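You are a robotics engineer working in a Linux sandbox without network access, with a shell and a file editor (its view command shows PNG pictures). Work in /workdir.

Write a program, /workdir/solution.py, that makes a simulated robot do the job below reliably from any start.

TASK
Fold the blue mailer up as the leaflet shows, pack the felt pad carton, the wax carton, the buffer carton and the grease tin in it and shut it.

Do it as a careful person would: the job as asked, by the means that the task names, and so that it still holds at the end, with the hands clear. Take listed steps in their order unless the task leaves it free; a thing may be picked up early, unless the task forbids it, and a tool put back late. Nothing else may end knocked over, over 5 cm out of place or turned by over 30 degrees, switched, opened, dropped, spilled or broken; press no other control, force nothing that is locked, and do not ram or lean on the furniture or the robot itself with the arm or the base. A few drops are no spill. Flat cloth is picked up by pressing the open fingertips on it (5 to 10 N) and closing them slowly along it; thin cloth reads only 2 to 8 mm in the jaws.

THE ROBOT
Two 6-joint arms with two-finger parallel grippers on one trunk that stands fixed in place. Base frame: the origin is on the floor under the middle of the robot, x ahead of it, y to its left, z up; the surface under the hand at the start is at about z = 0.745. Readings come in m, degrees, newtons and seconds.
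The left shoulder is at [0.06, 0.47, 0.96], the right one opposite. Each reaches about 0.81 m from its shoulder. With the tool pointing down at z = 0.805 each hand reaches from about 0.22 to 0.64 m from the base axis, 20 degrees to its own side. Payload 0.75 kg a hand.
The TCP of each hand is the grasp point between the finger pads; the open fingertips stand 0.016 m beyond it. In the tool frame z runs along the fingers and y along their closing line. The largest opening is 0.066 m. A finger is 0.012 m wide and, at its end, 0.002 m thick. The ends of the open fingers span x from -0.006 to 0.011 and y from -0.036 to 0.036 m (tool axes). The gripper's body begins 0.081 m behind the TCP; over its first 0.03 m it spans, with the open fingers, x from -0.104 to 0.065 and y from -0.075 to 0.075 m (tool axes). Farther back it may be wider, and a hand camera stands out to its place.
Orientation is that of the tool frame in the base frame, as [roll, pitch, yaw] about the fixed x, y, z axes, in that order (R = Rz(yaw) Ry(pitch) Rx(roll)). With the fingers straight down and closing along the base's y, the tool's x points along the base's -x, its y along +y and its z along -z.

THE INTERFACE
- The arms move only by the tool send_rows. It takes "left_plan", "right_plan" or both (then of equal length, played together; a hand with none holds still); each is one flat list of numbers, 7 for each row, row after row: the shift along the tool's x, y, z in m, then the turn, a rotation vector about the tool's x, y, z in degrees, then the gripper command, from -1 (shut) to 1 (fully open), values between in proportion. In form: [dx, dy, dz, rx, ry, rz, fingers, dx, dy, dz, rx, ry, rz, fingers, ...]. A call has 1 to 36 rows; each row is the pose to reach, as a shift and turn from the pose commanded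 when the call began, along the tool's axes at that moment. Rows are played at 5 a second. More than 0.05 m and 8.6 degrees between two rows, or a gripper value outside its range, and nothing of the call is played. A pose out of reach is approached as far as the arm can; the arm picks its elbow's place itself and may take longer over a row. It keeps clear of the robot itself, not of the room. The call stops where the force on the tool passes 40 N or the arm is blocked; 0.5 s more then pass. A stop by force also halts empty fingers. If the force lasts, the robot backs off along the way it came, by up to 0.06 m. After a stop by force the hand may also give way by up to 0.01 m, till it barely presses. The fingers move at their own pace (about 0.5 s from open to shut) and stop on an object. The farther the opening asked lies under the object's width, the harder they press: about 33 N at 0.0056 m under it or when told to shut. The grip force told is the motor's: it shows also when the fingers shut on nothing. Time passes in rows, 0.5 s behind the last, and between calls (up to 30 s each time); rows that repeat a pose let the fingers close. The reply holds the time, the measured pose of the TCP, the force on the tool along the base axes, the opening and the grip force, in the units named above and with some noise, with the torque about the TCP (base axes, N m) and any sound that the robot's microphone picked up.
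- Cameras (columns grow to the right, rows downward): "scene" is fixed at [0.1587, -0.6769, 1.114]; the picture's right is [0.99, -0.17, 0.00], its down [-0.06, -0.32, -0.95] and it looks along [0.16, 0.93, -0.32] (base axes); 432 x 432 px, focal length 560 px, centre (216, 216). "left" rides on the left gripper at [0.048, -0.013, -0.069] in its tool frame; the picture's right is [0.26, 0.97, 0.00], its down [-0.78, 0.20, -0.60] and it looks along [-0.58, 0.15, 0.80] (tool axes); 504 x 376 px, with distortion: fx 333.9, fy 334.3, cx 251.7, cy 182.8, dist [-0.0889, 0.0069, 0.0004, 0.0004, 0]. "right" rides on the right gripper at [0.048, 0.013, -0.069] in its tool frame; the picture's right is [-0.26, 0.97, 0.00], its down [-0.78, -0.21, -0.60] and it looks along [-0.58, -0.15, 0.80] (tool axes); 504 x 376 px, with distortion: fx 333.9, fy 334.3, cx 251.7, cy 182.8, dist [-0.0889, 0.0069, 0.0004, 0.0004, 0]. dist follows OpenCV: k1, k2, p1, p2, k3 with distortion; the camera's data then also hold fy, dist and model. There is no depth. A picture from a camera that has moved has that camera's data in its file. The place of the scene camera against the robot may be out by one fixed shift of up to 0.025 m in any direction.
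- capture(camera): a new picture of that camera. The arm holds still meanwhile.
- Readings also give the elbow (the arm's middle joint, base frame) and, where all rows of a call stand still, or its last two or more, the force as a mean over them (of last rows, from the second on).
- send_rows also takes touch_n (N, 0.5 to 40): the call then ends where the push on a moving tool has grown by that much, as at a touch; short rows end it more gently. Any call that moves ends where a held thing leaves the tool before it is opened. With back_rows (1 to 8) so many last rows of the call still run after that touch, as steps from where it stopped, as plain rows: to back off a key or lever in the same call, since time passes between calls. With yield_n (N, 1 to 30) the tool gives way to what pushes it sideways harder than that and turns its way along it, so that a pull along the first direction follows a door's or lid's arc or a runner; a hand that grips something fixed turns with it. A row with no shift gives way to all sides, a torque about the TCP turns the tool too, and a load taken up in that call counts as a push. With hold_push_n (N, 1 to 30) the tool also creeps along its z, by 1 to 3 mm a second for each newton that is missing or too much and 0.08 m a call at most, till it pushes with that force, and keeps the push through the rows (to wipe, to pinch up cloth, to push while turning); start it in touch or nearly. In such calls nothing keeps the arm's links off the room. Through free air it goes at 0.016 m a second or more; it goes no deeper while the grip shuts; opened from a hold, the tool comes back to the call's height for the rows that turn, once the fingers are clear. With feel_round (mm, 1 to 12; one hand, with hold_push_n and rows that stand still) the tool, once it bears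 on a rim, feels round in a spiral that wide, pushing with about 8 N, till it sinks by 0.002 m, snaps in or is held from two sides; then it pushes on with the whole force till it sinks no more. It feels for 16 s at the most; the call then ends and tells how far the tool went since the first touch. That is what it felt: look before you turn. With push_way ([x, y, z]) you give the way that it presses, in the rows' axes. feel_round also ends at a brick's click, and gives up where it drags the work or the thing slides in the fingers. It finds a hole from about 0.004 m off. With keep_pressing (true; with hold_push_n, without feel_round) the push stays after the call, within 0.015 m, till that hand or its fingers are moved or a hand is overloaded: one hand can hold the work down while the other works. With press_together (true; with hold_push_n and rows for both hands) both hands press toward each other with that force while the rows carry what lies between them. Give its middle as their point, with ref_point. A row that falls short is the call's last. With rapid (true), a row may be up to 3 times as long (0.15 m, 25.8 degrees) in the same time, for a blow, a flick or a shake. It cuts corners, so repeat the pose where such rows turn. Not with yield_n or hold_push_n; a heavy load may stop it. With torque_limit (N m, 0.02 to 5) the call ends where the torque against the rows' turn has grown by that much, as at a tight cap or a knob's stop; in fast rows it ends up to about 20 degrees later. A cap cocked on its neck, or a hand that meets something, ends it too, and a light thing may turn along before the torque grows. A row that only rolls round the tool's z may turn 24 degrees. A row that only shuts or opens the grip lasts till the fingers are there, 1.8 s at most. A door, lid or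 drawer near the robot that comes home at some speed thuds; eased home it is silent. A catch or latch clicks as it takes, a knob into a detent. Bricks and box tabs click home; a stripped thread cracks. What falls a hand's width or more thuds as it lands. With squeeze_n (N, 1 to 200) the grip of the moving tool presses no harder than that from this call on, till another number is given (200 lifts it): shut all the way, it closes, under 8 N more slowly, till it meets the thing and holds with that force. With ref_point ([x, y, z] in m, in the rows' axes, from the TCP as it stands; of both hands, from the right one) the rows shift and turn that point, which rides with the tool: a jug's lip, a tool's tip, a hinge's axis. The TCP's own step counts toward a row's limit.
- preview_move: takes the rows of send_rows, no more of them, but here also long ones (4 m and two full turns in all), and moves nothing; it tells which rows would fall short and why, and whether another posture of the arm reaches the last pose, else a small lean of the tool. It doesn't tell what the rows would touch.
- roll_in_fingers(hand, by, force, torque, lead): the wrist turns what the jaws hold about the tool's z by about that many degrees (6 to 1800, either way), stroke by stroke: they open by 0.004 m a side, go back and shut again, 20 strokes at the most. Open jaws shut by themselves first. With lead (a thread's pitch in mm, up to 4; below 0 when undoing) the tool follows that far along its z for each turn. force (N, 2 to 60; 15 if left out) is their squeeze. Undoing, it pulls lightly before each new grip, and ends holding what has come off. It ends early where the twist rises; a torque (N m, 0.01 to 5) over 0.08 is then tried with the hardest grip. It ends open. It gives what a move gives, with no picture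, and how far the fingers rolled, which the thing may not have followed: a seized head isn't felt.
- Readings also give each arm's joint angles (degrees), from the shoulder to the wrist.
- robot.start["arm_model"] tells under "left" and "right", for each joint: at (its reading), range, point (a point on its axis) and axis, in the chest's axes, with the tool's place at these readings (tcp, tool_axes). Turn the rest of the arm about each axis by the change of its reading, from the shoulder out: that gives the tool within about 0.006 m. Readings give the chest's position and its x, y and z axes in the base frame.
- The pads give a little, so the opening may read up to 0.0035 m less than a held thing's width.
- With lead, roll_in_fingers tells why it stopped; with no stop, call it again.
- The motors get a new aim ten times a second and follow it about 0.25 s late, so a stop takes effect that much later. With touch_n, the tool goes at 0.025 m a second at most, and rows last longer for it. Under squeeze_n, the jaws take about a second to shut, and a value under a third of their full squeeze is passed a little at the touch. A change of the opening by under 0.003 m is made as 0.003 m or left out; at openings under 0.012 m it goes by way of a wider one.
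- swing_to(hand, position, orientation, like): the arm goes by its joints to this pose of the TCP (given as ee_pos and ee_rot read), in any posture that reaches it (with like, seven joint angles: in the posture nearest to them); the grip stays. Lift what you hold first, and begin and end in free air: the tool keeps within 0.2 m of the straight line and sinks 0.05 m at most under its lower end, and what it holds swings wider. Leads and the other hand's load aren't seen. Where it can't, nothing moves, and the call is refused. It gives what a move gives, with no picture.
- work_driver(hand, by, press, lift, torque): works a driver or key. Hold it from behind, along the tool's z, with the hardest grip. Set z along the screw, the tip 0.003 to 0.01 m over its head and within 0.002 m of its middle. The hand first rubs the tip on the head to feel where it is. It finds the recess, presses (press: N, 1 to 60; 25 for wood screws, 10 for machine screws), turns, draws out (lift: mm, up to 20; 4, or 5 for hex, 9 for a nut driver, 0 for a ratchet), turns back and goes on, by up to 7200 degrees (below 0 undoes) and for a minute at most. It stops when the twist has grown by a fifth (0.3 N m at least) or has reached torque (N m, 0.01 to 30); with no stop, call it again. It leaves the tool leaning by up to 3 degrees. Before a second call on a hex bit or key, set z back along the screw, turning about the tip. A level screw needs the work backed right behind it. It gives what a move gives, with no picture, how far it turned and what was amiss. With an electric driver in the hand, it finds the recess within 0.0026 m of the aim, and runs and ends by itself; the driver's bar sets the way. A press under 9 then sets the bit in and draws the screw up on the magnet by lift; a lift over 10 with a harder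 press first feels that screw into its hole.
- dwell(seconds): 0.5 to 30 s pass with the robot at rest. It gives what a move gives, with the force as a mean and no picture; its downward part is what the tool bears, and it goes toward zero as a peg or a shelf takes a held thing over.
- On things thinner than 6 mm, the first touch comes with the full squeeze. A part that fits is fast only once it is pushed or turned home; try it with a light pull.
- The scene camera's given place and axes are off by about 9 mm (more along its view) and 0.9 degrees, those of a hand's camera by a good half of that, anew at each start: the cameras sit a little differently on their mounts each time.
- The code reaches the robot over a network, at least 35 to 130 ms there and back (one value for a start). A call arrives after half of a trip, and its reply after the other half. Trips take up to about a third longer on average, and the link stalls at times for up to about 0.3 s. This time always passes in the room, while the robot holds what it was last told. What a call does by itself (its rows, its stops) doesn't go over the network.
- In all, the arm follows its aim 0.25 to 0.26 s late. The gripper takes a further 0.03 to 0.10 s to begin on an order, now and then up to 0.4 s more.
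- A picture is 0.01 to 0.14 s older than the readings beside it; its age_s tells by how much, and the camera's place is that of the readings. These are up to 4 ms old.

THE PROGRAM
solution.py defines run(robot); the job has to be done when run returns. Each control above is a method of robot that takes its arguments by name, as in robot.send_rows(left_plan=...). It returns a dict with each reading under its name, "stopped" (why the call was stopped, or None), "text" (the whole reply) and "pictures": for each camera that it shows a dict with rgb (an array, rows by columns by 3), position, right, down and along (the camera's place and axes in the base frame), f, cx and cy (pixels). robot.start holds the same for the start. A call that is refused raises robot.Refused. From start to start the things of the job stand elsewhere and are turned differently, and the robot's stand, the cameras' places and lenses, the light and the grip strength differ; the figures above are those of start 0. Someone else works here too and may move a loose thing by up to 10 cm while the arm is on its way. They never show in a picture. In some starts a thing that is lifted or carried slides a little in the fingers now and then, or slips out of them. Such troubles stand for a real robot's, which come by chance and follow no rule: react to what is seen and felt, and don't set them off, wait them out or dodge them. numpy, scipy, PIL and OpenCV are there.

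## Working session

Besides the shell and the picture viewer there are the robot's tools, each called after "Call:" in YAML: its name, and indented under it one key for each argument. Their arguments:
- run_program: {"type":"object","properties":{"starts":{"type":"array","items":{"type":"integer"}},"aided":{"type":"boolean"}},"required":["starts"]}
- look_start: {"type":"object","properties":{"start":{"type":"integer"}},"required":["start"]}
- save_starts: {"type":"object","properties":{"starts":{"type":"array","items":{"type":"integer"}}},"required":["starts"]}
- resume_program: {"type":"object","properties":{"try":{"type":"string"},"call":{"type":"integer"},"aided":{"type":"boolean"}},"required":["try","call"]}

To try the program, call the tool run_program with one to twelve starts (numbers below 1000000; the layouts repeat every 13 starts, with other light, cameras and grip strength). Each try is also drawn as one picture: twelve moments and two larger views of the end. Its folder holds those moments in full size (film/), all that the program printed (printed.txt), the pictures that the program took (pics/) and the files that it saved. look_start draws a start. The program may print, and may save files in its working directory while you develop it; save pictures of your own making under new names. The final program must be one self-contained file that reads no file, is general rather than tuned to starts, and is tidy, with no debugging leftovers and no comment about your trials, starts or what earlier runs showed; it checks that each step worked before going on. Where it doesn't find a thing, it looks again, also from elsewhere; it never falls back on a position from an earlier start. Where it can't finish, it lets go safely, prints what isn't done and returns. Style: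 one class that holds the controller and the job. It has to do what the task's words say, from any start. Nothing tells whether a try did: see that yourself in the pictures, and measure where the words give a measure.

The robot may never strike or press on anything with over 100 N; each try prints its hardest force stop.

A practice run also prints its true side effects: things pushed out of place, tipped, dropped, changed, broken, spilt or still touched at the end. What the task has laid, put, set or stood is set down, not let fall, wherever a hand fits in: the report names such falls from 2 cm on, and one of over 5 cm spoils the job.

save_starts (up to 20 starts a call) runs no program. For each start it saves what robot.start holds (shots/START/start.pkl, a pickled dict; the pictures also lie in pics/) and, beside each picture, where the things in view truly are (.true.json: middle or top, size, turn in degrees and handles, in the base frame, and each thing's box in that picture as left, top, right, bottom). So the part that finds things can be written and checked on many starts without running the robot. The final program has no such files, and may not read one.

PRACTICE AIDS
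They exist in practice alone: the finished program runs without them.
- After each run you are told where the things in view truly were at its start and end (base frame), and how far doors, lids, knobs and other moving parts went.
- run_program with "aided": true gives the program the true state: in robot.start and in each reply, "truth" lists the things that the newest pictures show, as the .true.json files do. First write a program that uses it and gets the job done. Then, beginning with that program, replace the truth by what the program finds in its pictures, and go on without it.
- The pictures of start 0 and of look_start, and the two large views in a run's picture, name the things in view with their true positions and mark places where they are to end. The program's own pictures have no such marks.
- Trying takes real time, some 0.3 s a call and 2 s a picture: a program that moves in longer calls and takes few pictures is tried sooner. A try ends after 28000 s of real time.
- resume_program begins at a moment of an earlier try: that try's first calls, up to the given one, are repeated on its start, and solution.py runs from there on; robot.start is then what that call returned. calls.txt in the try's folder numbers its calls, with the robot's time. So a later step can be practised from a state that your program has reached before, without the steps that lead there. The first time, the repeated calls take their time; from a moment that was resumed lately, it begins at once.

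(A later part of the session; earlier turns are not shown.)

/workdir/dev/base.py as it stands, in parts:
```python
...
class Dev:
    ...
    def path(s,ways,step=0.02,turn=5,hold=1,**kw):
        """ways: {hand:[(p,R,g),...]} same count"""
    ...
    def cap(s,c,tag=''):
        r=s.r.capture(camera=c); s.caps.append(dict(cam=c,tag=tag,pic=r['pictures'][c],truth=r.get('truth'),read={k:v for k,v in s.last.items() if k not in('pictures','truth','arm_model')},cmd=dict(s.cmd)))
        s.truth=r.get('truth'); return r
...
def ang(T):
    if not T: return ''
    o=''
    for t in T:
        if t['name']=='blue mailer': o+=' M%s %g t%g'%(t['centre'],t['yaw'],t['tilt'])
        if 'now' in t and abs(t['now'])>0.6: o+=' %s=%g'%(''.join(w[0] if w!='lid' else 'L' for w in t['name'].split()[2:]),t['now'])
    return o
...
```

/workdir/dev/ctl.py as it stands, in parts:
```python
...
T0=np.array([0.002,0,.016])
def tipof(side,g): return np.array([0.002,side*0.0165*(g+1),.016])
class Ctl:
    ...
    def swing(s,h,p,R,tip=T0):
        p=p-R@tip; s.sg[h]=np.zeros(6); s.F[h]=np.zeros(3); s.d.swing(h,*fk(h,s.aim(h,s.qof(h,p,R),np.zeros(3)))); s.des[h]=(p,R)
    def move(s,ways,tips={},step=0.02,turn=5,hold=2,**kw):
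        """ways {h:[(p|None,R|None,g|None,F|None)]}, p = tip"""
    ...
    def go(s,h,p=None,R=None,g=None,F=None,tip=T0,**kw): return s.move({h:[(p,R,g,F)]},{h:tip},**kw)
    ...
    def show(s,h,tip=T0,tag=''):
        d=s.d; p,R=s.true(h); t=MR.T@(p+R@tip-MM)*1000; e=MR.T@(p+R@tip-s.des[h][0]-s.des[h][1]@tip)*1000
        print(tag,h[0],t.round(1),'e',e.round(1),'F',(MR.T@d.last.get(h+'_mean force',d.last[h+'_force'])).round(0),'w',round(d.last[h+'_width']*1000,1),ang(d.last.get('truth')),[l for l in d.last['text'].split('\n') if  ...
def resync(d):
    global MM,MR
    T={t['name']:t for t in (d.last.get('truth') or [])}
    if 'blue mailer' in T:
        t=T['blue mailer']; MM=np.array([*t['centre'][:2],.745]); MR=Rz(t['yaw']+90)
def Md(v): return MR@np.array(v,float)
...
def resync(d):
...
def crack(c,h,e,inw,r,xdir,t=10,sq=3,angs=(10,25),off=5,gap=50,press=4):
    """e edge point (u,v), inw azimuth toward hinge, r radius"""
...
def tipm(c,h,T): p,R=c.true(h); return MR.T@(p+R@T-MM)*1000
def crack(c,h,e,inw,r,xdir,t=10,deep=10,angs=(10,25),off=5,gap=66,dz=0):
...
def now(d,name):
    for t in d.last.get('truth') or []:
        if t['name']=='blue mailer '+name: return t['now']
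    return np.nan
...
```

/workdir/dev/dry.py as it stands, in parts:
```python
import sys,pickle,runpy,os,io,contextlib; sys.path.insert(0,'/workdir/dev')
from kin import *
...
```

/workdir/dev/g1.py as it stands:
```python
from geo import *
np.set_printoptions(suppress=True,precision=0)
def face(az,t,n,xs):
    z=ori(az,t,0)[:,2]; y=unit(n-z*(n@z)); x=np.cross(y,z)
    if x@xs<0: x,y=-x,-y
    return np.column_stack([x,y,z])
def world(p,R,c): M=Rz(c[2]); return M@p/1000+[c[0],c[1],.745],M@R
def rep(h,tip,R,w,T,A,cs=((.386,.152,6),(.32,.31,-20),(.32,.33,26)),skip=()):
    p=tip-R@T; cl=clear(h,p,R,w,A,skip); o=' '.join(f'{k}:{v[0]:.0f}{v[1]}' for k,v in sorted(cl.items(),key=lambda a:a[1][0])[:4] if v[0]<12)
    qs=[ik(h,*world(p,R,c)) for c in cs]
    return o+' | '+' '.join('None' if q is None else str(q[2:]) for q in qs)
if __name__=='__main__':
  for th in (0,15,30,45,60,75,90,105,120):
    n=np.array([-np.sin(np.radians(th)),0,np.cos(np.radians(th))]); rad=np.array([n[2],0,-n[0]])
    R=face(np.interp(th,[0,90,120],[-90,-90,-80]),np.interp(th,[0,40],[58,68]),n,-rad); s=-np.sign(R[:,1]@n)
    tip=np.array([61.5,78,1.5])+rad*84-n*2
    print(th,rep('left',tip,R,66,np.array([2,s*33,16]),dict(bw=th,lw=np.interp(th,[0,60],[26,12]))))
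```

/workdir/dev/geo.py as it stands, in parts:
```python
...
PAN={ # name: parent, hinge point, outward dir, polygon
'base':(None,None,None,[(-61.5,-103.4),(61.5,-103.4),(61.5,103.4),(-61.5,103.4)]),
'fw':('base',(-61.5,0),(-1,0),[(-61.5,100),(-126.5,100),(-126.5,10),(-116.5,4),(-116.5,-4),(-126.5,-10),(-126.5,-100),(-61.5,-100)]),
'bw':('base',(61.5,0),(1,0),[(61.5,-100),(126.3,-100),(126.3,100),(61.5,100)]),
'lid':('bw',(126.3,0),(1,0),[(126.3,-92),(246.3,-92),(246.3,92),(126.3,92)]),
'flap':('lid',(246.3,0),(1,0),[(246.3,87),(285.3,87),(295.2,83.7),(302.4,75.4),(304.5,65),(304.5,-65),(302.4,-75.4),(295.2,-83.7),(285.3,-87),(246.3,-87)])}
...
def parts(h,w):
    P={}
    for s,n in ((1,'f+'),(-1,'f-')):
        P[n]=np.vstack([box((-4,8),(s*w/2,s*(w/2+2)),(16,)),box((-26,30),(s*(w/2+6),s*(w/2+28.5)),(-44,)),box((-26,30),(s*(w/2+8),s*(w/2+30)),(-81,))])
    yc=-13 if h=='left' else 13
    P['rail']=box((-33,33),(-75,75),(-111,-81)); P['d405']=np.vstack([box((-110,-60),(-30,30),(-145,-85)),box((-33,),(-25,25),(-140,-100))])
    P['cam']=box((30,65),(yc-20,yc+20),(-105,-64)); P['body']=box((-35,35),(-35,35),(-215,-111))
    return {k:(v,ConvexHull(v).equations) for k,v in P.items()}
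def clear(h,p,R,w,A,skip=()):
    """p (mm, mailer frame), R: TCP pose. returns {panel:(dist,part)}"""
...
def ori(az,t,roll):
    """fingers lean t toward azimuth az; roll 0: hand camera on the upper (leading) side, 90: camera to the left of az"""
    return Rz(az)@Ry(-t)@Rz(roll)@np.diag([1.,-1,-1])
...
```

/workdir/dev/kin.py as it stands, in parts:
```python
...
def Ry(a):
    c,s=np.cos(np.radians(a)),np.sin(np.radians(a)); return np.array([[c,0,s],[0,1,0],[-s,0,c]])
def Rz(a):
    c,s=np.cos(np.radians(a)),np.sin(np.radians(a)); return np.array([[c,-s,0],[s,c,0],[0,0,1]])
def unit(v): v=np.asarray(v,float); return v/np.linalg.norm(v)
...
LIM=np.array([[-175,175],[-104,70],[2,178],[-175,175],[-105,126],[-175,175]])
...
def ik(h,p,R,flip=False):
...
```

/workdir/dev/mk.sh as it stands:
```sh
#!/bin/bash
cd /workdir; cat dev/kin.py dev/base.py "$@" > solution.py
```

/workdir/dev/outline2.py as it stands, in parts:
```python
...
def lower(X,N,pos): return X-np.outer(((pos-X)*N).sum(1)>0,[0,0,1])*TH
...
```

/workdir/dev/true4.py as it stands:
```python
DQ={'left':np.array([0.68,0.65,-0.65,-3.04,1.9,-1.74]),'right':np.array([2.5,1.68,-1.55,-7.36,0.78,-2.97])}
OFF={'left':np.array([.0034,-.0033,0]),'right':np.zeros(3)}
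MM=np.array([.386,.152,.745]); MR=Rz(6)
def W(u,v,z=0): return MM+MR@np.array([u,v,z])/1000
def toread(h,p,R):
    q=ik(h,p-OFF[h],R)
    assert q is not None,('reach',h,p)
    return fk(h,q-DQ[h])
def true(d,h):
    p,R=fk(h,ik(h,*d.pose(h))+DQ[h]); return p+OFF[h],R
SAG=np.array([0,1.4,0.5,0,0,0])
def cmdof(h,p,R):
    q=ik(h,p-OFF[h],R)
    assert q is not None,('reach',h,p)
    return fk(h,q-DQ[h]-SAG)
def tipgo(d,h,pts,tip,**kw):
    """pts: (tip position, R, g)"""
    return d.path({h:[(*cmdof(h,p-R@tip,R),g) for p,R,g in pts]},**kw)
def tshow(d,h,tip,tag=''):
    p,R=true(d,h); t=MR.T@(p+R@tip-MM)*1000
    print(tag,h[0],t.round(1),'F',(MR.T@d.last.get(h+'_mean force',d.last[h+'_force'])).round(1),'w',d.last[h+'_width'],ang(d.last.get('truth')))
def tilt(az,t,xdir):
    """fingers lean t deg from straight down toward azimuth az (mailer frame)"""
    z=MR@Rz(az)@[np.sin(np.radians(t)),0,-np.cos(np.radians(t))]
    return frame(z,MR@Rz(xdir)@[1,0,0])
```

```bash
cd /workdir/dev; cat > /tmp/g.py <<'E'
import sys; sys.path.insert(0,'/workdir/dev')
from g1 import *
for th in (10,30,45,60,75,90,105,120,135):
    n=np.array([-np.sin(np.radians(th)),0,np.cos(np.radians(th))]); rad=np.array([n[2],0,-n[0]])
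    R=face(np.interp(th,[0,45,90,135],[-90,-95,-100,-90]),np.interp(th,[0,40],[58,68]),n,rad); s=-np.sign(R[:,1]@n)
    tip=np.array([61.5,78,1.5])+rad*80-n*2
    print(th,rep('left',tip,R,66,np.array([2,s*33,16]),dict(bw=th,lw=np.interp(th,[0,60],[26,12]))))
print('pass2')
best=[]
for th0 in (55,62):
 n=np.array([-np.sin(np.radians(th0)),0,np.cos(np.radians(th0))]); rad=np.array([n[2],0,-n[0]]); best=[]
 for az in range(-170,-109,15):
  for t in (50,58,66,74):
   for roll in range(-180,180,30):
    for w in (0,30,66):
     R=ori(az,t,roll); s=np.sign(R[:,1]@n); T=np.array([2,s*(w/2+2),16]); tip=np.array([61.5,30,1.5])+rad*60-n*8; p=tip-R@T
     q=ik('left',*world(p,R,(.386,.152,6)))
     if q is None or np.any((q<LIM[:,0])|(q>LIM[:,1])): continue
     cl=clear('left',p,R,w,dict(bw=th0,lw=12),skip=[k for k in PAN if k not in('bw','lid','flap','lw','lbe')]); lo=min((V@R.T+p)[:,2].min() for V,E in parts('left',w).values())
     best.append((round(min(min(v[0] for v in cl.values()),lo-5)),az,t,roll,w))
 print(th0,sorted(best)[::-1][:12])
E
python3 /tmp/g.py
```

```text
10 lw:-7f- lid:-4f- lbe:1f- bw:3f- | [ 97.  80.  60. 122.] [ 87.  53.  84. 118.] [129.  77.  63.  99.]
30 lw:-4f- lid:-4f- bw:6f- lbe:8f- | [101.  81.  66.  98.] [89. 53. 90. 95.] [131.  75.  69.  77.]
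45 lw:-2f- lid:-2f- bw:8f- lbe:10f- | [105.  82.  69.  81.] [91. 52. 93. 79.] [134.  73.  72.  61.]
60 lw:-7cam lid:0f- bw:8f- lbe:11f- | [109.  81.  69.  66.] [95. 50. 94. 63.] [137.  71.  72.  46.]
75 lw:-15cam lid:0f- bw:8f- lbe:11f- | [113.  80.  70.  50.] [98. 47. 94. 47.] [140.  68.  72.  31.]
90 lw:-11cam lid:0f- bw:8f- liw:11d405 | [117.  80.  70.  34.] [101.  45.  94.  31.] [143.  67.  72.  14.]
105 lw:-8cam lid:0f- liw:1d405 table:4d405 | [123.  86.  68.  13.] [107.  45.  90.  13.] [149.  70.  69.  -8.]
120 table:-9d405 liw:-7d405 lw:-5cam lid:0f- | [129.  92.  66. -10.] [112.  46.  87.  -6.] [153.  74.  67. -32.]
135 table:-19d405 liw:-13d405 lw:-2cam lid:0f- | [132.  99.  66. -33.] [115.  47.  83. -25.] [155.  79.  65. -58.]
pass2
55 [(-9, -140, 58, -30, 0), (-10, -140, 58, -30, 30), (-11, -125, 66, 150, 66), (-11, -140, 58, 150, 30), (-11, -140, 58, 150, 0), (-11, -155, 50, -30, 66), (-12, -125, 66, -30, 30), (-13, -110, 74, 150, 0), (-13, -125, 66, 150, 30), (-13, -125, 66, -150, 66), (-13, -125, 58, -30, 66), (-13, -125, 58, -30, 30)]
62 [(-6, -125, 66, -150, 66), (-7, -140, 58, 0, 30), (-8, -125, 74, -150, 30), (-9, -140, 50, -30, 0), (-10, -110, 74, -150, 66), (-10, -140, 58, -60, 66), (-10, -140, 50, 150, 30), (-10, -140, 50, 150, 0), (-10, -140, 50, 60, 66), (-10, -140, 50, -30, 30), (-10, -140, 50, -120, 66), (-11, -140, 58, 0, 0)]
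```

```bash
cd /workdir/dev; cat >> ctl.py <<'E'
def ori(az,t,roll): return MR@Rz(az)@Ry(-t)@Rz(roll)@np.diag([1.,-1,-1])
def face(az,t,n,xs):
    z=ori(az,t,0)[:,2]; n=MR@n; y=unit(n-z*(n@z)); x=np.cross(y,z)
    if x@(MR@xs)<0: x,y=-x,-y
    return np.column_stack([x,y,z])
def cs(a): return np.cos(np.radians(a)),np.sin(np.radians(a))
def snd(d): return [l for l in d.last['text'].split('\n') if 'sound' in l.lower() or 'click' in l] or ''
def hold(c,h,uv,R,N=24,g=1,tip=T0,z0=90):
    c.swing(h,W(*uv,z0)-R[:,2]*.03,R,tip); c.move({h:[(W(*uv,12),R,g,[0,0,0])]},{h:tip},hold=0); c.go(h,W(*uv,3),F=[0,0,-N],step=.004,tip=tip); c.show(h,tip,'hold')
def back(c,h,dist=.05,up=.05,g=None):
    p,R=c.des[h]; c.move({h:[(p+[0,0,.008],R,g,[0,0,0]),(p-R[:,2]*dist+[0,0,up],)]},{h:np.zeros(3)},hold=0)
E
cat > e12.py <<'E'
def exp(d):
    np.set_printoptions(suppress=True)
    c=Ctl(d); h='left'
    c.swing(h,W(200,160,110),tilt(-90,8,0))
    hold(c,'right',(-76,-70),ori(70,35,0)); d.cap('scene'); d.cap('left')
    crack(c,h,(200,147.8),-90,56,0,'left lid wing',t=8,N=4,angs=(5,10,20,35)); c.show(h)
    def P(th,r,v): n=np.array([-cs(th)[1],0,cs(th)[0]]); rad=np.array([n[2],0,-n[0]]); return n,rad,W(*(np.array([61.5,v,1.5])+rad*r-n*2))
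    def Rf(th): n,rad,_=P(th,0,0); return face(np.interp(th,[0,45,90,135],[-90,-95,-100,-90]),np.interp(th,[0,40],[56,64]),n,rad)
    R=Rf(0); T=tipof(np.sign(-R[2,1]),1)
    c.go(h,W(180,165,80),tip=T); c.swing(h,W(180,170,50),R,T); c.go(h,W(180,160,5),tip=T); c.show(h,T,'pre'); d.cap('scene')
    for p in ((180,125,4),(178,100,5),(170,75,10)): c.go(h,W(*p),tip=T,step=.008); c.show(h,T,'in')
    d.cap('scene'); a0=10
    for A in (30,60,90,110,120):
        c.move({h:[(P(a,np.interp(a,[10,40],[100,80]),75)[2],Rf(a)) for a in range(a0+5,A+1,5)]},{h:T}); a0=A; c.show(h,T,A)
    d.cap('scene')
    c.move({h:[(P(a,80,75)[2],Rf(a)) for a in range(115,54,-10)]},{h:T}); c.show(h,T,'rest'); d.cap('scene')
E
cd ..; dev/mk.sh dev/true4.py dev/ctl.py dev/e12.py; python3 dev/dry.py 4
```

```text
dry ok
```

Call:
run_program:
  starts: [4]
  aided: true

```text
start 4: the program ran to its end; ended at 48 s after 30 calls; force stops 0; side effects: spares box is still touched; spares box front is still touched; picture: runs/020_start4/film.png
truly, at the start (base frame, m): blue mailer middle [0.386, 0.152, 0.746], turned -84.0 degrees; felt pad carton middle [0.424, -0.345, 0.763], turned -169.0 degrees; blue mailer inside top [0.389, 0.152, 0.748], turned -84.0 degrees; wax carton middle [0.411, -0.278, 0.763], turned -169.0 degrees; buffer carton middle [0.398, -0.213, 0.763], turned -169.0 degrees; grease tin middle [0.343, -0.153, 0.763], turned -169.0 degrees; blue mailer front wall middle [0.292, 0.143, 0.746], turned to 0.0 degrees (shut 90.0, open 0.0); blue mailer right front ear middle [0.306, 0.016, 0.746], turned to -0.0 degrees (shut 90.0, open 0.0); blue mailer right outer wall middle [0.399, 0.017, 0.746], turned to 0.0 degrees (shut 90.0, open 0.0);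 blue mailer right wall top middle [0.402, -0.019, 0.746], turned to 0.0 degrees (shut 90.0, open 0.0); blue mailer back wall middle [0.479, 0.161, 0.746], turned to -0.0 degrees (shut 90.0, open 0.0); spares board middle [0.405, -0.249, 0.749], turned -169.0 degrees; blue mailer right back ear middle [0.49, 0.034, 0.746], turned to 0.0 degrees (shut 90.0, open 0.0); blue mailer left front ear middle [0.281, 0.27, 0.746], turned to -0.0 degrees (shut 90.0, open 0.0); blue mailer right inner wall middle [0.406, -0.054, 0.746], turned to 0.0 degrees (shut 90.0, open 0.0); blue mailer left outer wall middle [0.372, 0.287, 0.746], turned to 0.0 degrees (shut 90.0, open 0.0)
truly, at the end (base frame, m): blue mailer middle [0.387, 0.152, 0.747], turned -85.0 degrees; felt pad carton middle [0.424, -0.345, 0.763], turned -169.0 degrees; blue mailer inside top [0.391, 0.152, 0.748], turned -85.0 degrees; wax carton middle [0.411, -0.278, 0.763], turned -169.0 degrees; buffer carton middle [0.398, -0.213, 0.763], turned -169.0 degrees; grease tin middle [0.343, -0.153, 0.763], turned -169.0 degrees; blue mailer right front ear middle [0.305, 0.017, 0.747], turned to 0.0 degrees (shut 90.0, open 0.0); blue mailer front wall middle [0.293, 0.144, 0.746], turned to -0.0 degrees (shut 90.0, open 0.0); blue mailer right outer wall middle [0.399, 0.017, 0.747], turned to 0.0 degrees (shut 90.0, open 0.0); blue mailer left back ear middle [0.468, 0.287, 0.747], turned to -0.0 degrees (shut 90.0, open 0.0); blue mailer right wall top middle [0.402, -0.019, 0.747], turned to -0.0 degrees (shut 90.0, open 0.0); blue mailer back wall middle [0.481, 0.16, 0.747], turned to -0.0 degrees (shut 90.0, open 0.0); blue mailer left outer wall middle [0.375, 0.288, 0.747], turned to -0.0 degrees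 (shut 90.0, open 0.0); blue mailer left lid wing middle [0.563, 0.284, 0.747], turned to 0.1 degrees (shut 90.0, open 0.0); blue mailer right inner wall middle [0.405, -0.054, 0.747], turned to -0.0 degrees (shut 90.0, open 0.0); blue mailer left wall top middle [0.372, 0.323, 0.747], turned to -0.0 degrees (shut 90.0, open 0.0)
truly, parts that move: blue mailer front wall turns from 90 (shut) to 0 (open) degrees: 0 at the start, 0 to 0 on the way, -0 at the end; blue mailer right front ear turns from 90 (shut) to 0 (open) degrees: -0 at the start, -0 to -0 on the way, 0 at the end; blue mailer right outer wall turns from 90 (shut) to 0 (open) degrees: 0 at the start, 0 to 0 on the way, 0 at the end; blue mailer right wall top turns from 90 (shut) to 0 (open) degrees: 0 at the start, 0 to 0 on the way, -0 at the end; blue mailer back wall turns from 90 (shut) to 0 (open) degrees: -0 at the start, -0 to 2.3 on the way, -0 at the end; blue mailer right back ear turns from 90 (shut) to 0 (open) degrees: 0 at the start, 0 to 0 on the way, 0 at the end; blue mailer left front ear turns from 90 (shut) to 0 (open) degrees: -0 at the start, -0 to -0 on the way, 0 at the end; blue mailer right inner wall turns from 90 (shut) to 0 (open) degrees: 0 at the start, 0 to 0 on the way, -0 at the end
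hold r [-77.6 -73.4   2.6] e [-1.6 -3.4 -0.4] F [-4. -7. 28.] w 66.0  M[0.385, 0.152, 0.747] -84 t0 
left lid wing 8 4 z0 -2.1 in [198.1 146.6  -2. ] 1,1.5/1.3 2,4.9/4.5 3,14.3/8.1 27,29.7/0.1 rest 0.1
 l [198.7 126.9  44.5] e [-1.3  1.8 -5.1] F [12. -6. -4.] w 66.0  M[0.387, 0.151, 0.747] -85 t0 
pre l [180.1 159.8   6.5] e [ 0.1 -0.2  1.5] F [-9.  1.  4.] w 66.0  M[0.387, 0.152, 0.747] -85 t0 
in l [179.6 124.4   4.1] e [-0.4 -0.6  0.1] F [-9.  2.  4.] w 66.0  M[0.387, 0.152, 0.747] -85 t0 
in l [178.5  99.8   4.5] e [ 0.5 -0.2 -0.5] F [-9.  2.  4.] w 66.0  M[0.387, 0.152, 0.747] -85 t0 
in l [168.   75.7   5.9] e [-2.   0.7 -4.1] F [ 9. -2. -6.] w 66.0  M[0.387, 0.152, 0.747] -85 t0 
30 l [135.4  74.3  39.4] e [-2.2 -0.7 -3.8] F [ 9. -2. -6.] w 66.0  M[0.387, 0.152, 0.747] -85 t0 
60 l [101.2  75.   67.7] e [-2.   0.  -2.1] F [ 7. -3. -6.] w 66.0  M[0.387, 0.152, 0.747] -85 t0 
90 l [60.7 75.6 80.3] e [-2.8  0.6 -1.2] F [ 7. -2. -6.] w 66.0  M[0.387, 0.152, 0.747] -85 t0 
110 l [35.2 76.4 76.1] e [-0.8  1.4 -1.2] F [ 6. -0. -5.] w 66.0  M[0.387, 0.152, 0.747] -85 t0 
120 l [22.5 75.1 72.2] e [-0.7  0.1  0.5] F [2. 1. 3.] w 66.0  M[0.387, 0.152, 0.747] -85 t0 
rest l [109.1  75.7  66.2] e [0.1 0.7 0.3] F [-7.  1.  4.] w 66.0  M[0.387, 0.152, 0.747] -85 t0
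```

```bash
cd /workdir/dev; cat >> ctl.py <<'E'
def pry(c,h,e,inw,r,xdir,name,t=8,N=7,A=30,off=5,rows=2,tries=3):
    d=c.d; R=tilt(inw,t,xdir); n=Rz(inw)[:2,0]; T=tipof(np.sign(-R[2,1]),1); e=np.array(e,float); a=e-n*off
    c.move({h:[(W(*a,40),R,1,[0,0,0]),(W(*a,6),)]},{h:T},hold=0)
    for k in range(tries):
        c.go(h,W(*a,-2),F=[0,0,-3],tip=T,step=.004,hold=1); z=tipm(c,h,T)[2]
        c.move({h:[(W(*(e+n*1.5),z),R,1,Md([*(n*N),-1]))]},{h:T},step=.003,hold=2); p=tipm(c,h,T); adv=(p[:2]-e)@n
        print(name,'z0 %.1f adv %.1f dz %.1f now %g'%(z,adv,p[2]-z,now(d,name)))
        if adv>5: return T,z
        c.move({h:[(W(*(e+n*(1.5+r*(1-cs(x)[0]))),z+r*cs(x)[1]),R,1,Md([*(n*N),2])) for x in np.linspace(0,A,rows+1)[1:]]+[(W(*(e-n*12),z+r*cs(A)[1]+10),R,1,[0,0,0]),(W(*(e-n*10),15),),(W(*a,6),)]},{h:T},step=.045,hold=0)
        print(' rest',now(d,name))
    return None,z
E
cat > e12.py <<'E'
def exp(d):
    np.set_printoptions(suppress=True)
    c=Ctl(d); h='left'
    c.swing(h,W(200,160,110),tilt(-90,8,0))
    hold(c,'right',(-76,-70),ori(70,35,0)); d.cap('scene'); d.cap('left')
    T,z=pry(c,h,(200,147.8),-90,56,0,'left lid wing',N=6)
    if T is None: return
    def P(th,r,v): n=np.array([-cs(th)[1],0,cs(th)[0]]); rad=np.array([n[2],0,-n[0]]); return n,rad,W(*(np.array([61.5,v,1.5])+rad*r-n*2))
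    def Rf(th): n,rad,_=P(th,0,0); return face(np.interp(th,[0,45,90,135],[-90,-95,-100,-90]),np.interp(th,[0,40],[56,64]),n,rad)
    R=Rf(0)
    c.move({h:[(W(200,138,3),None,1,[0,0,0]),(W(198,135,8),tilt(-90,25,0)),(W(195,130,8),R)]},{h:T}); c.show(h,T,'tilt'); d.cap('scene')
    for p in ((185,100,8),(170,75,14)): c.go(h,W(*p),tip=T,step=.008); c.show(h,T,'in')
    d.cap('scene'); a0=10
    for A in (30,60,90,110,120):
        c.move({h:[(P(a,np.interp(a,[10,40],[100,80]),75)[2],Rf(a)) for a in range(a0+5,A+1,5)]},{h:T}); a0=A; c.show(h,T,A)
    d.cap('scene')
    c.move({h:[(P(a,80,75)[2],Rf(a)) for a in range(115,54,-10)]},{h:T}); c.show(h,T,'rest'); d.cap('scene')
E
cd ..; dev/mk.sh dev/true4.py dev/ctl.py dev/e12.py; python3 dev/dry.py 4
```

```text
Traceback (most recent call last):
  File "/workdir/dev/dry.py", line 21, in <module>
    with contextlib.redirect_stdout(io.StringIO()): runpy.run_path('/workdir/solution.py')['run'](Fake(int(sys.argv[1])))
                                                    ~~~~~~~~~~~~~~~~~~~~~~~~~~~~~~~~~~~~~~~~~~~~~^^^^^^^^^^^^^^^^^^^^^^^^
  File "/workdir/solution.py", line 99, in run
    try: exp(d)
         ~~~^^^
  File "/workdir/solution.py", line 285, in exp
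    c.move({h:[(W(200,138,3),None,1,[0,0,0]),(W(198,135,8),tilt(-90,25,0)),(W(195,130,8),R)]},{h:T}); c.show(h,T,'tilt'); d.cap('scene')
    ~~~~~~^^^^^^^^^^^^^^^^^^^^^^^^^^^^^^^^^^^^^^^^^^^^^^^^^^^^^^^^^^^^^^^^^^^^^^^^^^^^^^^^^^^^^^^^^^
  File "/workdir/solution.py", line 168, in move
    a=k/m; Rk=R0@Rot.from_rotvec(rv*a).as_matrix(); pk=p0+(p-p0)*a-Rk@tips.get(h,T0); q=s.qof(h,pk,Rk)
                                                                                        ~~~~~^^^^^^^^^
  File "/workdir/solution.py", line 150, in qof
    assert np.all((q>LIM[:,0])&(q<LIM[:,1])),('limit',h,q)
           ~~~~~~^^^^^^^^^^^^^^^^^^^^^^^^^^^
AssertionError: ('limit', 'left', array([  12.83851733,   46.17485036,   75.90821228,   24.6245906 ,
         53.58531731, -175.17700925]))
```

Call:
run_program:
  starts: [4]
  aided: true

```text
start 4: the program crashed; ended at 18 s after 12 calls; force stops 0; side effects: spares box is still touched; spares box front is still touched; spares box left dust is still touched; picture: runs/021_start4/film.png
truly, at the start (base frame, m): blue mailer middle [0.386, 0.152, 0.746], turned -84.0 degrees; felt pad carton middle [0.424, -0.345, 0.763], turned -169.0 degrees; blue mailer inside top [0.389, 0.152, 0.748], turned -84.0 degrees; wax carton middle [0.411, -0.278, 0.763], turned -169.0 degrees; buffer carton middle [0.398, -0.213, 0.763], turned -169.0 degrees; grease tin middle [0.343, -0.153, 0.763], turned -169.0 degrees; blue mailer front wall middle [0.292, 0.143, 0.746], turned to 0.0 degrees (shut 90.0, open 0.0); blue mailer right front ear middle [0.306, 0.016, 0.746], turned to -0.0 degrees (shut 90.0, open 0.0); blue mailer right outer wall middle [0.399, 0.017, 0.746], turned to 0.0 degrees (shut 90.0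, open 0.0); blue mailer right wall top middle [0.402, -0.019, 0.746], turned to 0.0 degrees (shut 90.0, open 0.0); blue mailer back wall middle [0.479, 0.161, 0.746], turned to -0.0 degrees (shut 90.0, open 0.0); spares board middle [0.405, -0.249, 0.749], turned -169.0 degrees; blue mailer right back ear middle [0.49, 0.034, 0.746], turned to 0.0 degrees (shut 90.0, open 0.0); blue mailer left front ear middle [0.281, 0.27, 0.746], turned to -0.0 degrees (shut 90.0, open 0.0); blue mailer right inner wall middle [0.406, -0.054, 0.746], turned to 0.0 degrees (shut 90.0, open 0.0); blue mailer left outer wall middle [0.372, 0.287, 0.746], turned to 0.0 degrees (shut 90.0, open 0.0)
truly, at the end (base frame, m): blue mailer middle [0.387, 0.151, 0.747], turned -85.0 degrees; felt pad carton middle [0.424, -0.345, 0.763], turned -169.0 degrees; blue mailer inside top [0.391, 0.152, 0.748], turned -85.0 degrees; wax carton middle [0.411, -0.278, 0.763], turned -169.0 degrees; buffer carton middle [0.398, -0.213, 0.763], turned -169.0 degrees; grease tin middle [0.343, -0.153, 0.763], turned -169.0 degrees; blue mailer left lid wing middle [0.565, 0.282, 0.747], turned to 0.3 degrees (shut 90.0, open 0.0); blue mailer right front ear middle [0.305, 0.017, 0.747], turned to 0.0 degrees (shut 90.0, open 0.0); blue mailer front wall middle [0.294, 0.144, 0.746], turned to -0.0 degrees (shut 90.0, open 0.0); blue mailer right outer wall middle [0.398, 0.016, 0.747], turned to 0.0 degrees (shut 90.0, open 0.0); blue mailer left back ear middle [0.47, 0.286, 0.747], turned to 0.0 degrees (shut 90.0, open 0.0); blue mailer right wall top middle [0.401, -0.02, 0.747], turned to -0.0 degrees (shut 90.0, open 0.0); blue mailer lid middle [0.573, 0.166, 0.747], turned to -0.0 degrees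 (shut 90.0, open 0.0); blue mailer right inner wall middle [0.404, -0.055, 0.747], turned to -0.0 degrees (shut 90.0, open 0.0); blue mailer tuck flap middle [0.662, 0.173, 0.747], turned to -0.0 degrees (shut 90.0, open 0.0); blue mailer back wall middle [0.481, 0.159, 0.747], turned to 0.0 degrees (shut 90.0, open 0.0)
truly, parts that move: blue mailer front wall turns from 90 (shut) to 0 (open) degrees: 0 at the start, 0 to 0 on the way, -0 at the end; blue mailer right front ear turns from 90 (shut) to 0 (open) degrees: -0 at the start, -0 to -0 on the way, 0 at the end; blue mailer right outer wall turns from 90 (shut) to 0 (open) degrees: 0 at the start, 0 to 0 on the way, 0 at the end; blue mailer right wall top turns from 90 (shut) to 0 (open) degrees: 0 at the start, 0 to 0 on the way, -0 at the end; blue mailer back wall turns from 90 (shut) to 0 (open) degrees: -0 at the start, -0 to -0 on the way, 0 at the end; blue mailer right back ear turns from 90 (shut) to 0 (open) degrees: 0 at the start, 0 to 0 on the way, 0 at the end; blue mailer left front ear turns from 90 (shut) to 0 (open) degrees: -0 at the start, -0 to -0 on the way, -0 at the end; blue mailer right inner wall turns from 90 (shut) to 0 (open) degrees: 0 at the start, 0 to 0 on the way, -0 at the end
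hold r [-77.6 -73.4   2.6] e [-1.6 -3.4 -0.4] F [-4. -7. 28.] w 66.0  M[0.385, 0.152, 0.747] -84 t0 
left lid wing z0 -2.1 adv 1.9 dz 0.1 now 0
 rest 0.2
left lid wing z0 -2.2 adv 5.4 dz 0.5 now 0.3
Traceback (most recent call last):
  File "solution.py", line 99, in run
    try: exp(d)
         ~~~^^^
  File "solution.py", line 285, in exp
    c.move({h:[(W(200,138,3),None,1,[0,0,0]),(W(198,135,8),tilt(-90,25,0)),(W(195,130,8),R)]},{h:T}); c.show(h,T,'tilt'); d.cap('scene')
    ~~~~~~^^^^^^^^^^^^^^^^^^^^^^^^^^^^^^^^^^^^^^^^^^^^^^^^^^^^^^^^^^^^^^^^^^^^^^^^^^^^^^^^^^^^^^^^^^
  File "solution.py", line 168, in move
    a=k/m; Rk=R0@Rot.from_rotvec(rv*a).as_matrix(); pk=p0+(p-p0)*a-Rk@tips.get(h,T0); q=s.qof(h,pk,Rk)
                                                                                        ~~~~~^^^^^^^^^
  File "solution.py", line 150, in qof
    assert np.all((q>LIM[:,0])&(q<LIM[:,1])),('limit',h,q)
           ~~~~~~^^^^^^^^^^^^^^^^^^^^^^^^^^^
AssertionError: ('limit', 'left', array([  12.83851733,   46.17485036,   75.90821228,   24.6245906 ,
         53.58531731, -175.17700925]))
```

```bash
cd /workdir/dev; cat >> ctl.py <<'E'
def pry(c,h,e,inw,hin,r,xdir,name,t=8,N=7,A=30,off=5,rows=2,tries=3,fdir=None):
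    d=c.d; R=tilt(inw,t,xdir); n=Rz(inw)[:2,0]; m=Rz(hin)[:2,0]; f=Rz(inw if fdir is None else fdir)[:2,0]*N; T=tipof(np.sign(-R[2,1]),1); e=np.array(e,float); a=e-n*off
    c.move({h:[(W(*a,40),R,1,[0,0,0]),(W(*a,6),)]},{h:T},hold=0)
    for k in range(tries):
        c.go(h,W(*a,-2),F=[0,0,-3],tip=T,step=.004,hold=1); z=tipm(c,h,T)[2]
        c.move({h:[(W(*(e+n*1.5),z),R,1,Md([*f,-1]))]},{h:T},step=.003,hold=2); p=tipm(c,h,T); adv=(p[:2]-e)@n
        print(name,'z0 %.1f adv %.1f dz %.1f now %g'%(z,adv,p[2]-z,now(d,name)))
        if adv>6: return T,z
        c.move({h:[(W(*(e+n*1.5+m*r*(1-cs(x)[0])),z+r*cs(x)[1]),R,1,Md([*f,2])) for x in np.linspace(0,A,rows+1)[1:]]+[(W(*(e-n*12),z+r*cs(A)[1]+10),R,1,[0,0,0]),(W(*(e-n*10),15),),(W(*a,6),)]},{h:T},step=.045,hold=0)
        print(' rest',ang(d.last.get('truth')))
    return None,z
E
sed -i "s/c.swing(h,W(200,160,110),tilt(-90,8,0))/c.swing(h,W(200,130,110),tilt(-160,8,-70))/; s/pry(c,h,(200,147.8),-90,56,0,'left lid wing',N=6)/pry(c,h,(222.5,140.3),-160,-90,48,-70,'left lid wing',N=6,A=35,fdir=-150)/; s/(W(200,138,3),None,1,\[0,0,0\]),(W(198,135,8),tilt(-90,25,0))/(W(212,138,3),None,1,[0,0,0]),(W(205,135,8),tilt(-125,30,-35))/" e12.py; cd ..; dev/mk.sh dev/true4.py dev/ctl.py dev/e12.py; python3 dev/dry.py 4
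```

```text
dry ok
```

Call:
run_program:
  starts: [4]
  aided: true

```text
start 4: the program ran to its end; ended at 22 s after 16 calls; force stops 0; side effects: spares box is still touched; spares box front is still touched; picture: runs/022_start4/film.png
truly, at the start (base frame, m): blue mailer middle [0.386, 0.152, 0.746], turned -84.0 degrees; felt pad carton middle [0.424, -0.345, 0.763], turned -169.0 degrees; blue mailer inside top [0.389, 0.152, 0.748], turned -84.0 degrees; wax carton middle [0.411, -0.278, 0.763], turned -169.0 degrees; buffer carton middle [0.398, -0.213, 0.763], turned -169.0 degrees; grease tin middle [0.343, -0.153, 0.763], turned -169.0 degrees; blue mailer front wall middle [0.292, 0.143, 0.746], turned to 0.0 degrees (shut 90.0, open 0.0); blue mailer right front ear middle [0.306, 0.016, 0.746], turned to -0.0 degrees (shut 90.0, open 0.0); blue mailer right outer wall middle [0.399, 0.017, 0.746], turned to 0.0 degrees (shut 90.0, open 0.0); blue mailer right wall top middle [0.402, -0.019, 0.746], turned to 0.0 degrees (shut 90.0, open 0.0); blue mailer back wall middle [0.479, 0.161, 0.746], turned to -0.0 degrees (shut 90.0, open 0.0); spares board middle [0.405, -0.249, 0.749], turned -169.0 degrees; blue mailer right back ear middle [0.49, 0.034, 0.746], turned to 0.0 degrees (shut 90.0, open 0.0); blue mailer left front ear middle [0.281, 0.27, 0.746], turned to -0.0 degrees (shut 90.0, open 0.0); blue mailer right inner wall middle [0.406, -0.054, 0.746], turned to 0.0 degrees (shut 90.0, open 0.0); blue mailer left outer wall middle [0.372, 0.287, 0.746], turned to 0.0 degrees (shut 90.0, open 0.0)
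truly, at the end (base frame, m): blue mailer middle [0.384, 0.153, 0.747], turned -84.0 degrees; felt pad carton middle [0.424, -0.345, 0.763], turned -169.0 degrees; wax carton middle [0.411, -0.278, 0.763], turned -169.0 degrees; buffer carton middle [0.398, -0.213, 0.763], turned -169.0 degrees; grease tin middle [0.343, -0.153, 0.763], turned -169.0 degrees; blue mailer left lid wing middle [0.558, 0.289, 0.747], turned to 0.7 degrees (shut 90.0, open 0.0); blue mailer right front ear middle [0.306, 0.017, 0.747], turned to 0.0 degrees (shut 90.0, open 0.0); blue mailer front wall middle [0.291, 0.143, 0.746], turned to -0.0 degrees (shut 90.0, open 0.0); blue mailer right outer wall middle [0.399, 0.018, 0.747], turned to 0.0 degrees (shut 90.0, open 0.0); blue mailer left back ear middle [0.463, 0.29, 0.747], turned to -0.0 degrees (shut 90.0, open 0.0); blue mailer right wall top middle [0.403, -0.018, 0.747], turned to -0.0 degrees (shut 90.0, open 0.0); blue mailer lid middle [0.57, 0.173, 0.747], turned to 0.0 degrees (shut 90.0, open 0.0); blue mailer right inner wall middle [0.407, -0.053, 0.747], turned to -0.0 degrees (shut 90.0, open 0.0); blue mailer tuck flap middle [0.658, 0.183, 0.747], turned to 0.1 degrees (shut 90.0, open 0.0); blue mailer back wall middle [0.478, 0.163, 0.747], turned to -0.0 degrees (shut 90.0, open 0.0); blue mailer right back ear middle [0.49, 0.036, 0.747], turned to 0.0 degrees (shut 90.0, open 0.0)
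truly, parts that move: blue mailer front wall turns from 90 (shut) to 0 (open) degrees: 0 at the start, 0 to 0 on the way, -0 at the end; blue mailer right front ear turns from 90 (shut) to 0 (open) degrees: -0 at the start, -0 to -0 on the way, 0 at the end; blue mailer right outer wall turns from 90 (shut) to 0 (open) degrees: 0 at the start, 0 to 0 on the way, 0 at the end; blue mailer right wall top turns from 90 (shut) to 0 (open) degrees: 0 at the start, 0 to 0 on the way, -0 at the end; blue mailer back wall turns from 90 (shut) to 0 (open) degrees: -0 at the start, -0 to -0 on the way, -0 at the end; blue mailer right back ear turns from 90 (shut) to 0 (open) degrees: 0 at the start, 0 to 0 on the way, 0 at the end; blue mailer left front ear turns from 90 (shut) to 0 (open) degrees: -0 at the start, -0 to -0 on the way, -0 at the end; blue mailer right inner wall turns from 90 (shut) to 0 (open) degrees: 0 at the start, 0 to 0 on the way, -0 at the end
hold r [-77.9 -73.4   2.9] e [-1.9 -3.4 -0.1] F [ -6. -10.  28.] w 65.7  M[0.385, 0.152, 0.747] -84 t0 
left lid wing z0 -2.3 adv 1.0 dz 0.2 now -0
 rest  M[0.385, 0.153, 0.747] -84 t0
left lid wing z0 -2.4 adv 1.4 dz 0.5 now 0.5
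 rest  M[0.384, 0.153, 0.747] -84 t0 lLw=0.7
left lid wing z0 -2.4 adv 1.4 dz 0.4 now 0.7
 rest  M[0.384, 0.153, 0.747] -84 t0 lLw=0.7
```

```bash
cd /workdir/dev; cat >> ctl.py <<'E'
def pry(c,h,e,inw,path,xdir,name,t=8,N=7,off=5,tries=3,fdir=None,slow=False):
    d=c.d; R=tilt(inw,t,xdir); n=Rz(inw)[:2,0]; f=Rz(inw if fdir is None else fdir)[:2,0]*N; T=tipof(np.sign(-R[2,1]),1); e=np.array(e,float); a=e-n*off
    c.move({h:[(W(*a,40),R,1,[0,0,0]),(W(*a,6),)]},{h:T},hold=0)
    for k in range(tries):
        c.go(h,W(*a,-2),F=[0,0,-3],tip=T,step=.004,hold=1); z=tipm(c,h,T)[2]
        c.move({h:[(W(*(e+n*1.5),z),R,1,Md([*f,-1]))]},{h:T},step=.003,hold=2); p=tipm(c,h,T); adv=(p[:2]-e)@n
        print(name,'z0 %.1f adv %.1f dz %.1f now %g'%(z,adv,p[2]-z,now(d,name)))
        if adv>6: return T,z
        ways=[(W(*(e+n*1.5+np.array(q[:2])),z+q[2]),R,1,Md([*f,2])) for q in path]
        if slow:
            for w in ways: c.move({h:[w]},{h:T},hold=0); c.show(h,T,'')
        else: c.move({h:ways},{h:T},hold=1); c.show(h,T,'')
        c.move({h:[(W(*(e-n*12),z+path[-1][2]+5),R,1,[0,0,0]),(W(*(e-n*10),15),),(W(*a,6),)]},{h:T},hold=0)
        print(' rest',ang(d.last.get('truth')))
    return None,z
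E
sed -i "s/pry(c,h,(222.5,140.3),-160,-90,48,-70,'left lid wing',N=6,A=35,fdir=-150)/pry(c,h,(222.5,140.3),-160,[(-z*z\/700,-z*z\/600,z) for z in range(10,71,10)],-70,'left lid wing',N=6,fdir=-150,slow=True,tries=2)/" e12.py; cd ..; dev/mk.sh dev/true4.py dev/ctl.py dev/e12.py; python3 dev/dry.py 4
```

```text
dry ok
```

Call:
run_program:
  starts: [4]
  aided: true

```text
start 4: the program ran to its end; ended at 29 s after 27 calls; force stops 0; side effects: spares box is still touched; spares box front is still touched; picture: runs/023_start4/film.png
truly, at the start (base frame, m): blue mailer middle [0.386, 0.152, 0.746], turned -84.0 degrees; felt pad carton middle [0.424, -0.345, 0.763], turned -169.0 degrees; blue mailer inside top [0.389, 0.152, 0.748], turned -84.0 degrees; wax carton middle [0.411, -0.278, 0.763], turned -169.0 degrees; buffer carton middle [0.398, -0.213, 0.763], turned -169.0 degrees; grease tin middle [0.343, -0.153, 0.763], turned -169.0 degrees; blue mailer front wall middle [0.292, 0.143, 0.746], turned to 0.0 degrees (shut 90.0, open 0.0); blue mailer right front ear middle [0.306, 0.016, 0.746], turned to -0.0 degrees (shut 90.0, open 0.0); blue mailer right outer wall middle [0.399, 0.017, 0.746], turned to 0.0 degrees (shut 90.0, open 0.0); blue mailer right wall top middle [0.402, -0.019, 0.746], turned to 0.0 degrees (shut 90.0, open 0.0); blue mailer back wall middle [0.479, 0.161, 0.746], turned to -0.0 degrees (shut 90.0, open 0.0); spares board middle [0.405, -0.249, 0.749], turned -169.0 degrees; blue mailer right back ear middle [0.49, 0.034, 0.746], turned to 0.0 degrees (shut 90.0, open 0.0); blue mailer left front ear middle [0.281, 0.27, 0.746], turned to -0.0 degrees (shut 90.0, open 0.0); blue mailer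 right inner wall middle [0.406, -0.054, 0.746], turned to 0.0 degrees (shut 90.0, open 0.0); blue mailer left outer wall middle [0.372, 0.287, 0.746], turned to 0.0 degrees (shut 90.0, open 0.0)
truly, at the end (base frame, m): blue mailer middle [0.385, 0.154, 0.747], turned -84.0 degrees; felt pad carton middle [0.424, -0.345, 0.763], turned -169.0 degrees; wax carton middle [0.411, -0.278, 0.763], turned -169.0 degrees; buffer carton middle [0.398, -0.213, 0.763], turned -169.0 degrees; grease tin middle [0.343, -0.153, 0.763], turned -169.0 degrees; blue mailer left lid wing middle [0.559, 0.289, 0.747], turned to 1.1 degrees (shut 90.0, open 0.0); blue mailer right front ear middle [0.306, 0.017, 0.747], turned to 0.0 degrees (shut 90.0, open 0.0); blue mailer front wall middle [0.291, 0.144, 0.746], turned to -0.0 degrees (shut 90.0, open 0.0); blue mailer right outer wall middle [0.399, 0.018, 0.747], turned to 0.0 degrees (shut 90.0, open 0.0); blue mailer left back ear middle [0.464, 0.29, 0.747], turned to -0.0 degrees (shut 90.0, open 0.0); blue mailer right wall top middle [0.403, -0.017, 0.747], turned to -0.0 degrees (shut 90.0, open 0.0); blue mailer lid middle [0.57, 0.173, 0.747], turned to -0.3 degrees (shut 90.0, open 0.0); blue mailer right inner wall middle [0.406, -0.053, 0.747], turned to -0.0 degrees (shut 90.0, open 0.0); blue mailer tuck flap middle [0.658, 0.182, 0.747], turned to 0.1 degrees (shut 90.0, open 0.0); blue mailer back wall middle [0.478, 0.163, 0.747], turned to 0.2 degrees (shut 90.0, open 0.0); blue mailer right back ear middle [0.49, 0.036, 0.747], turned to -0.0 degrees (shut 90.0, open 0.0)
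truly, parts that move: blue mailer front wall turns from 90 (shut) to 0 (open) degrees: 0 at the start, 0 to 0 on the way, -0 at the end; blue mailer right front ear turns from 90 (shut) to 0 (open) degrees: -0 at the start, -0 to -0 on the way, 0 at the end; blue mailer right outer wall turns from 90 (shut) to 0 (open) degrees: 0 at the start, 0 to 0.1 on the way, 0 at the end; blue mailer right wall top turns from 90 (shut) to 0 (open) degrees: 0 at the start, 0 to 0 on the way, -0 at the end; blue mailer back wall turns from 90 (shut) to 0 (open) degrees: -0 at the start, -0 to 11.8 on the way, 0.2 at the end; blue mailer right back ear turns from 90 (shut) to 0 (open) degrees: 0 at the start, 0 to 0 on the way, -0 at the end; blue mailer left front ear turns from 90 (shut) to 0 (open) degrees: -0 at the start, -0 to -0 on the way, -0 at the end; blue mailer right inner wall turns from 90 (shut) to 0 (open) degrees: 0 at the start, 0 to 0 on the way, -0 at the end
hold r [-78.3 -73.6   2.8] e [-2.3 -3.6 -0.2] F [ -7. -11.  29.] w 65.8  M[0.385, 0.152, 0.747] -84 t0 
left lid wing z0 -2.4 adv 1.1 dz 0.5 now -0
 l [219.4 143.2   6.1] e [-1.6  3.5 -1.5] F [11.  2. -4.] w 66.0  M[0.384, 0.153, 0.747] -84 t0 lLw=1.5 L=1.3 bw=1.6 
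 l [218.5 143.8  15.1] e [-2.   4.6 -2.5] F [18. -0. -5.] w 66.0  M[0.384, 0.153, 0.747] -84 t0 lLw=2.9 L=2.8 bw=3.5 
 l [217.1 143.7  25.8] e [-2.7  5.4 -1.8] F [ 9.  2. -3.] w 66.0  M[0.384, 0.153, 0.747] -84 t0 lLw=4.4 L=4.9 bw=5.6 
 l [215.3 143.3  35. ] e [-3.5  6.2 -2.6] F [ 7.  3. -5.] w 66.0  M[0.384, 0.153, 0.747] -84 t0 lLw=6.6 L=6.4 bw=7.4 
 l [204.9 123.1  44.3] e [-12.6 -12.5  -3.3] F [ 6. -3. -4.] w 66.0  M[0.384, 0.153, 0.747] -84 t0 lLw=1 
 l [201.6 116.1  53.7] e [-14.4 -17.7  -3.9] F [ 3. -2. -4.] w 66.0  M[0.384, 0.153, 0.747] -84 t0 lLw=1 
 l [199.6 116.2  63.6] e [-14.5 -15.4  -4.1] F [ 0.  0. -5.] w 66.0  M[0.384, 0.153, 0.747] -84 t0 lLw=1 
 rest  M[0.384, 0.153, 0.747] -84 t0 lLw=1
left lid wing z0 -2.2 adv 1.8 dz 0.4 now 0.9
 l [219.8 141.4   8.3] e [-1.1  1.7  0.6] F [15.  0. -4.] w 66.0  M[0.384, 0.154, 0.747] -84 t0 lLw=2.6 L=1.9 bw=2.1 
 l [218.2 142.6  16.4] e [-2.3  3.4 -1.3] F [15.  0. -6.] w 66.0  M[0.384, 0.154, 0.747] -83 t0 lLw=4.1 L=3.4 bw=3.6 
 l [216.9 142.4  25.5] e [-2.9  4.1 -2.3] F [ 9.  2. -4.] w 66.0  M[0.384, 0.154, 0.747] -83 t0 lLw=5.5 L=5 bw=5.4 
 l [215.3 142.2  34. ] e [-3.5  5.1 -3.8] F [11.  2. -5.] w 66.0  M[0.384, 0.154, 0.747] -83 t0 lLw=6.8 L=6 bw=7.6 
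 l [214.7 139.3  44.6] e [-2.8  3.7 -3.1] F [11.  2. -5.] w 66.0  M[0.384, 0.154, 0.747] -84 t0 lLw=9.9 L=7.2 bw=10 
 l [212.8 138.2  52.6] e [-3.2  4.4 -5.2] F [ 9.  2. -6.] w 66.0  M[0.385, 0.153, 0.747] -84 t0 lLw=11.3 L=8.4 bw=11.8 
 l [200.4 111.8  64.3] e [-13.7 -19.8  -3.5] F [ 5. -4. -4.] w 66.0  M[0.385, 0.153, 0.747] -84 t0 lLw=1.1 
 rest  M[0.385, 0.153, 0.747] -84 t0 lLw=1.1
```

```bash
cd /workdir/dev; cat >> ctl.py <<'E'
def wedge(c,h,e,inw,name,t=0,roll=90,P=3,Ns=(4,8,12),off=6):
    d=c.d; R=ori(inw,t,roll); n=Rz(inw)[:2,0]; e=np.array(e,float); a=e-n*off; T=T0
    c.move({h:[(W(*a,30),R,-1,[0,0,0]),(W(*a,6),)]},hold=0)
    c.go(h,W(*a,-2),F=[0,0,-P],step=.004,hold=1); z=tipm(c,h,T)[2]; o=[]
    for N in Ns:
        c.move({h:[(W(*(e+n*1),z),R,-1,Md([*(n*N),-P]))]},step=.003,hold=2); p=tipm(c,h,T); adv=(p[:2]-e)@n; o.append('%.1f,%.1f/%g'%(adv,p[2]-z,now(d,name)))
        if adv>4: break
    c.move({h:[(W(*a,z+2),R,-1,[0,0,0]),(W(*a,30),)]},hold=0)
    print(name,t,roll,P,'z0 %.1f'%z,*o,'rest',now(d,name))
E
cat > e13.py <<'E'
def exp(d):
    np.set_printoptions(suppress=True)
    c=Ctl(d); h='left'
    c.swing(h,W(-130,30,110),ori(0,0,90))
    hold(c,'right',(20,-30),ori(70,35,0),N=30); d.cap('scene'); d.cap('left'); resync(d)
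    for t,roll,P in ((0,90,3),(0,90,7),(4,90,3),(4,90,7),(8,90,5),(0,135,3),(0,135,7),(5,135,5)):
        wedge(c,h,(-126.5,25),0,'front wall',t,roll,P); resync(d)
E
cd ..; dev/mk.sh dev/true4.py dev/ctl.py dev/e13.py; python3 dev/dry.py 4
```

```text
dry ok
```

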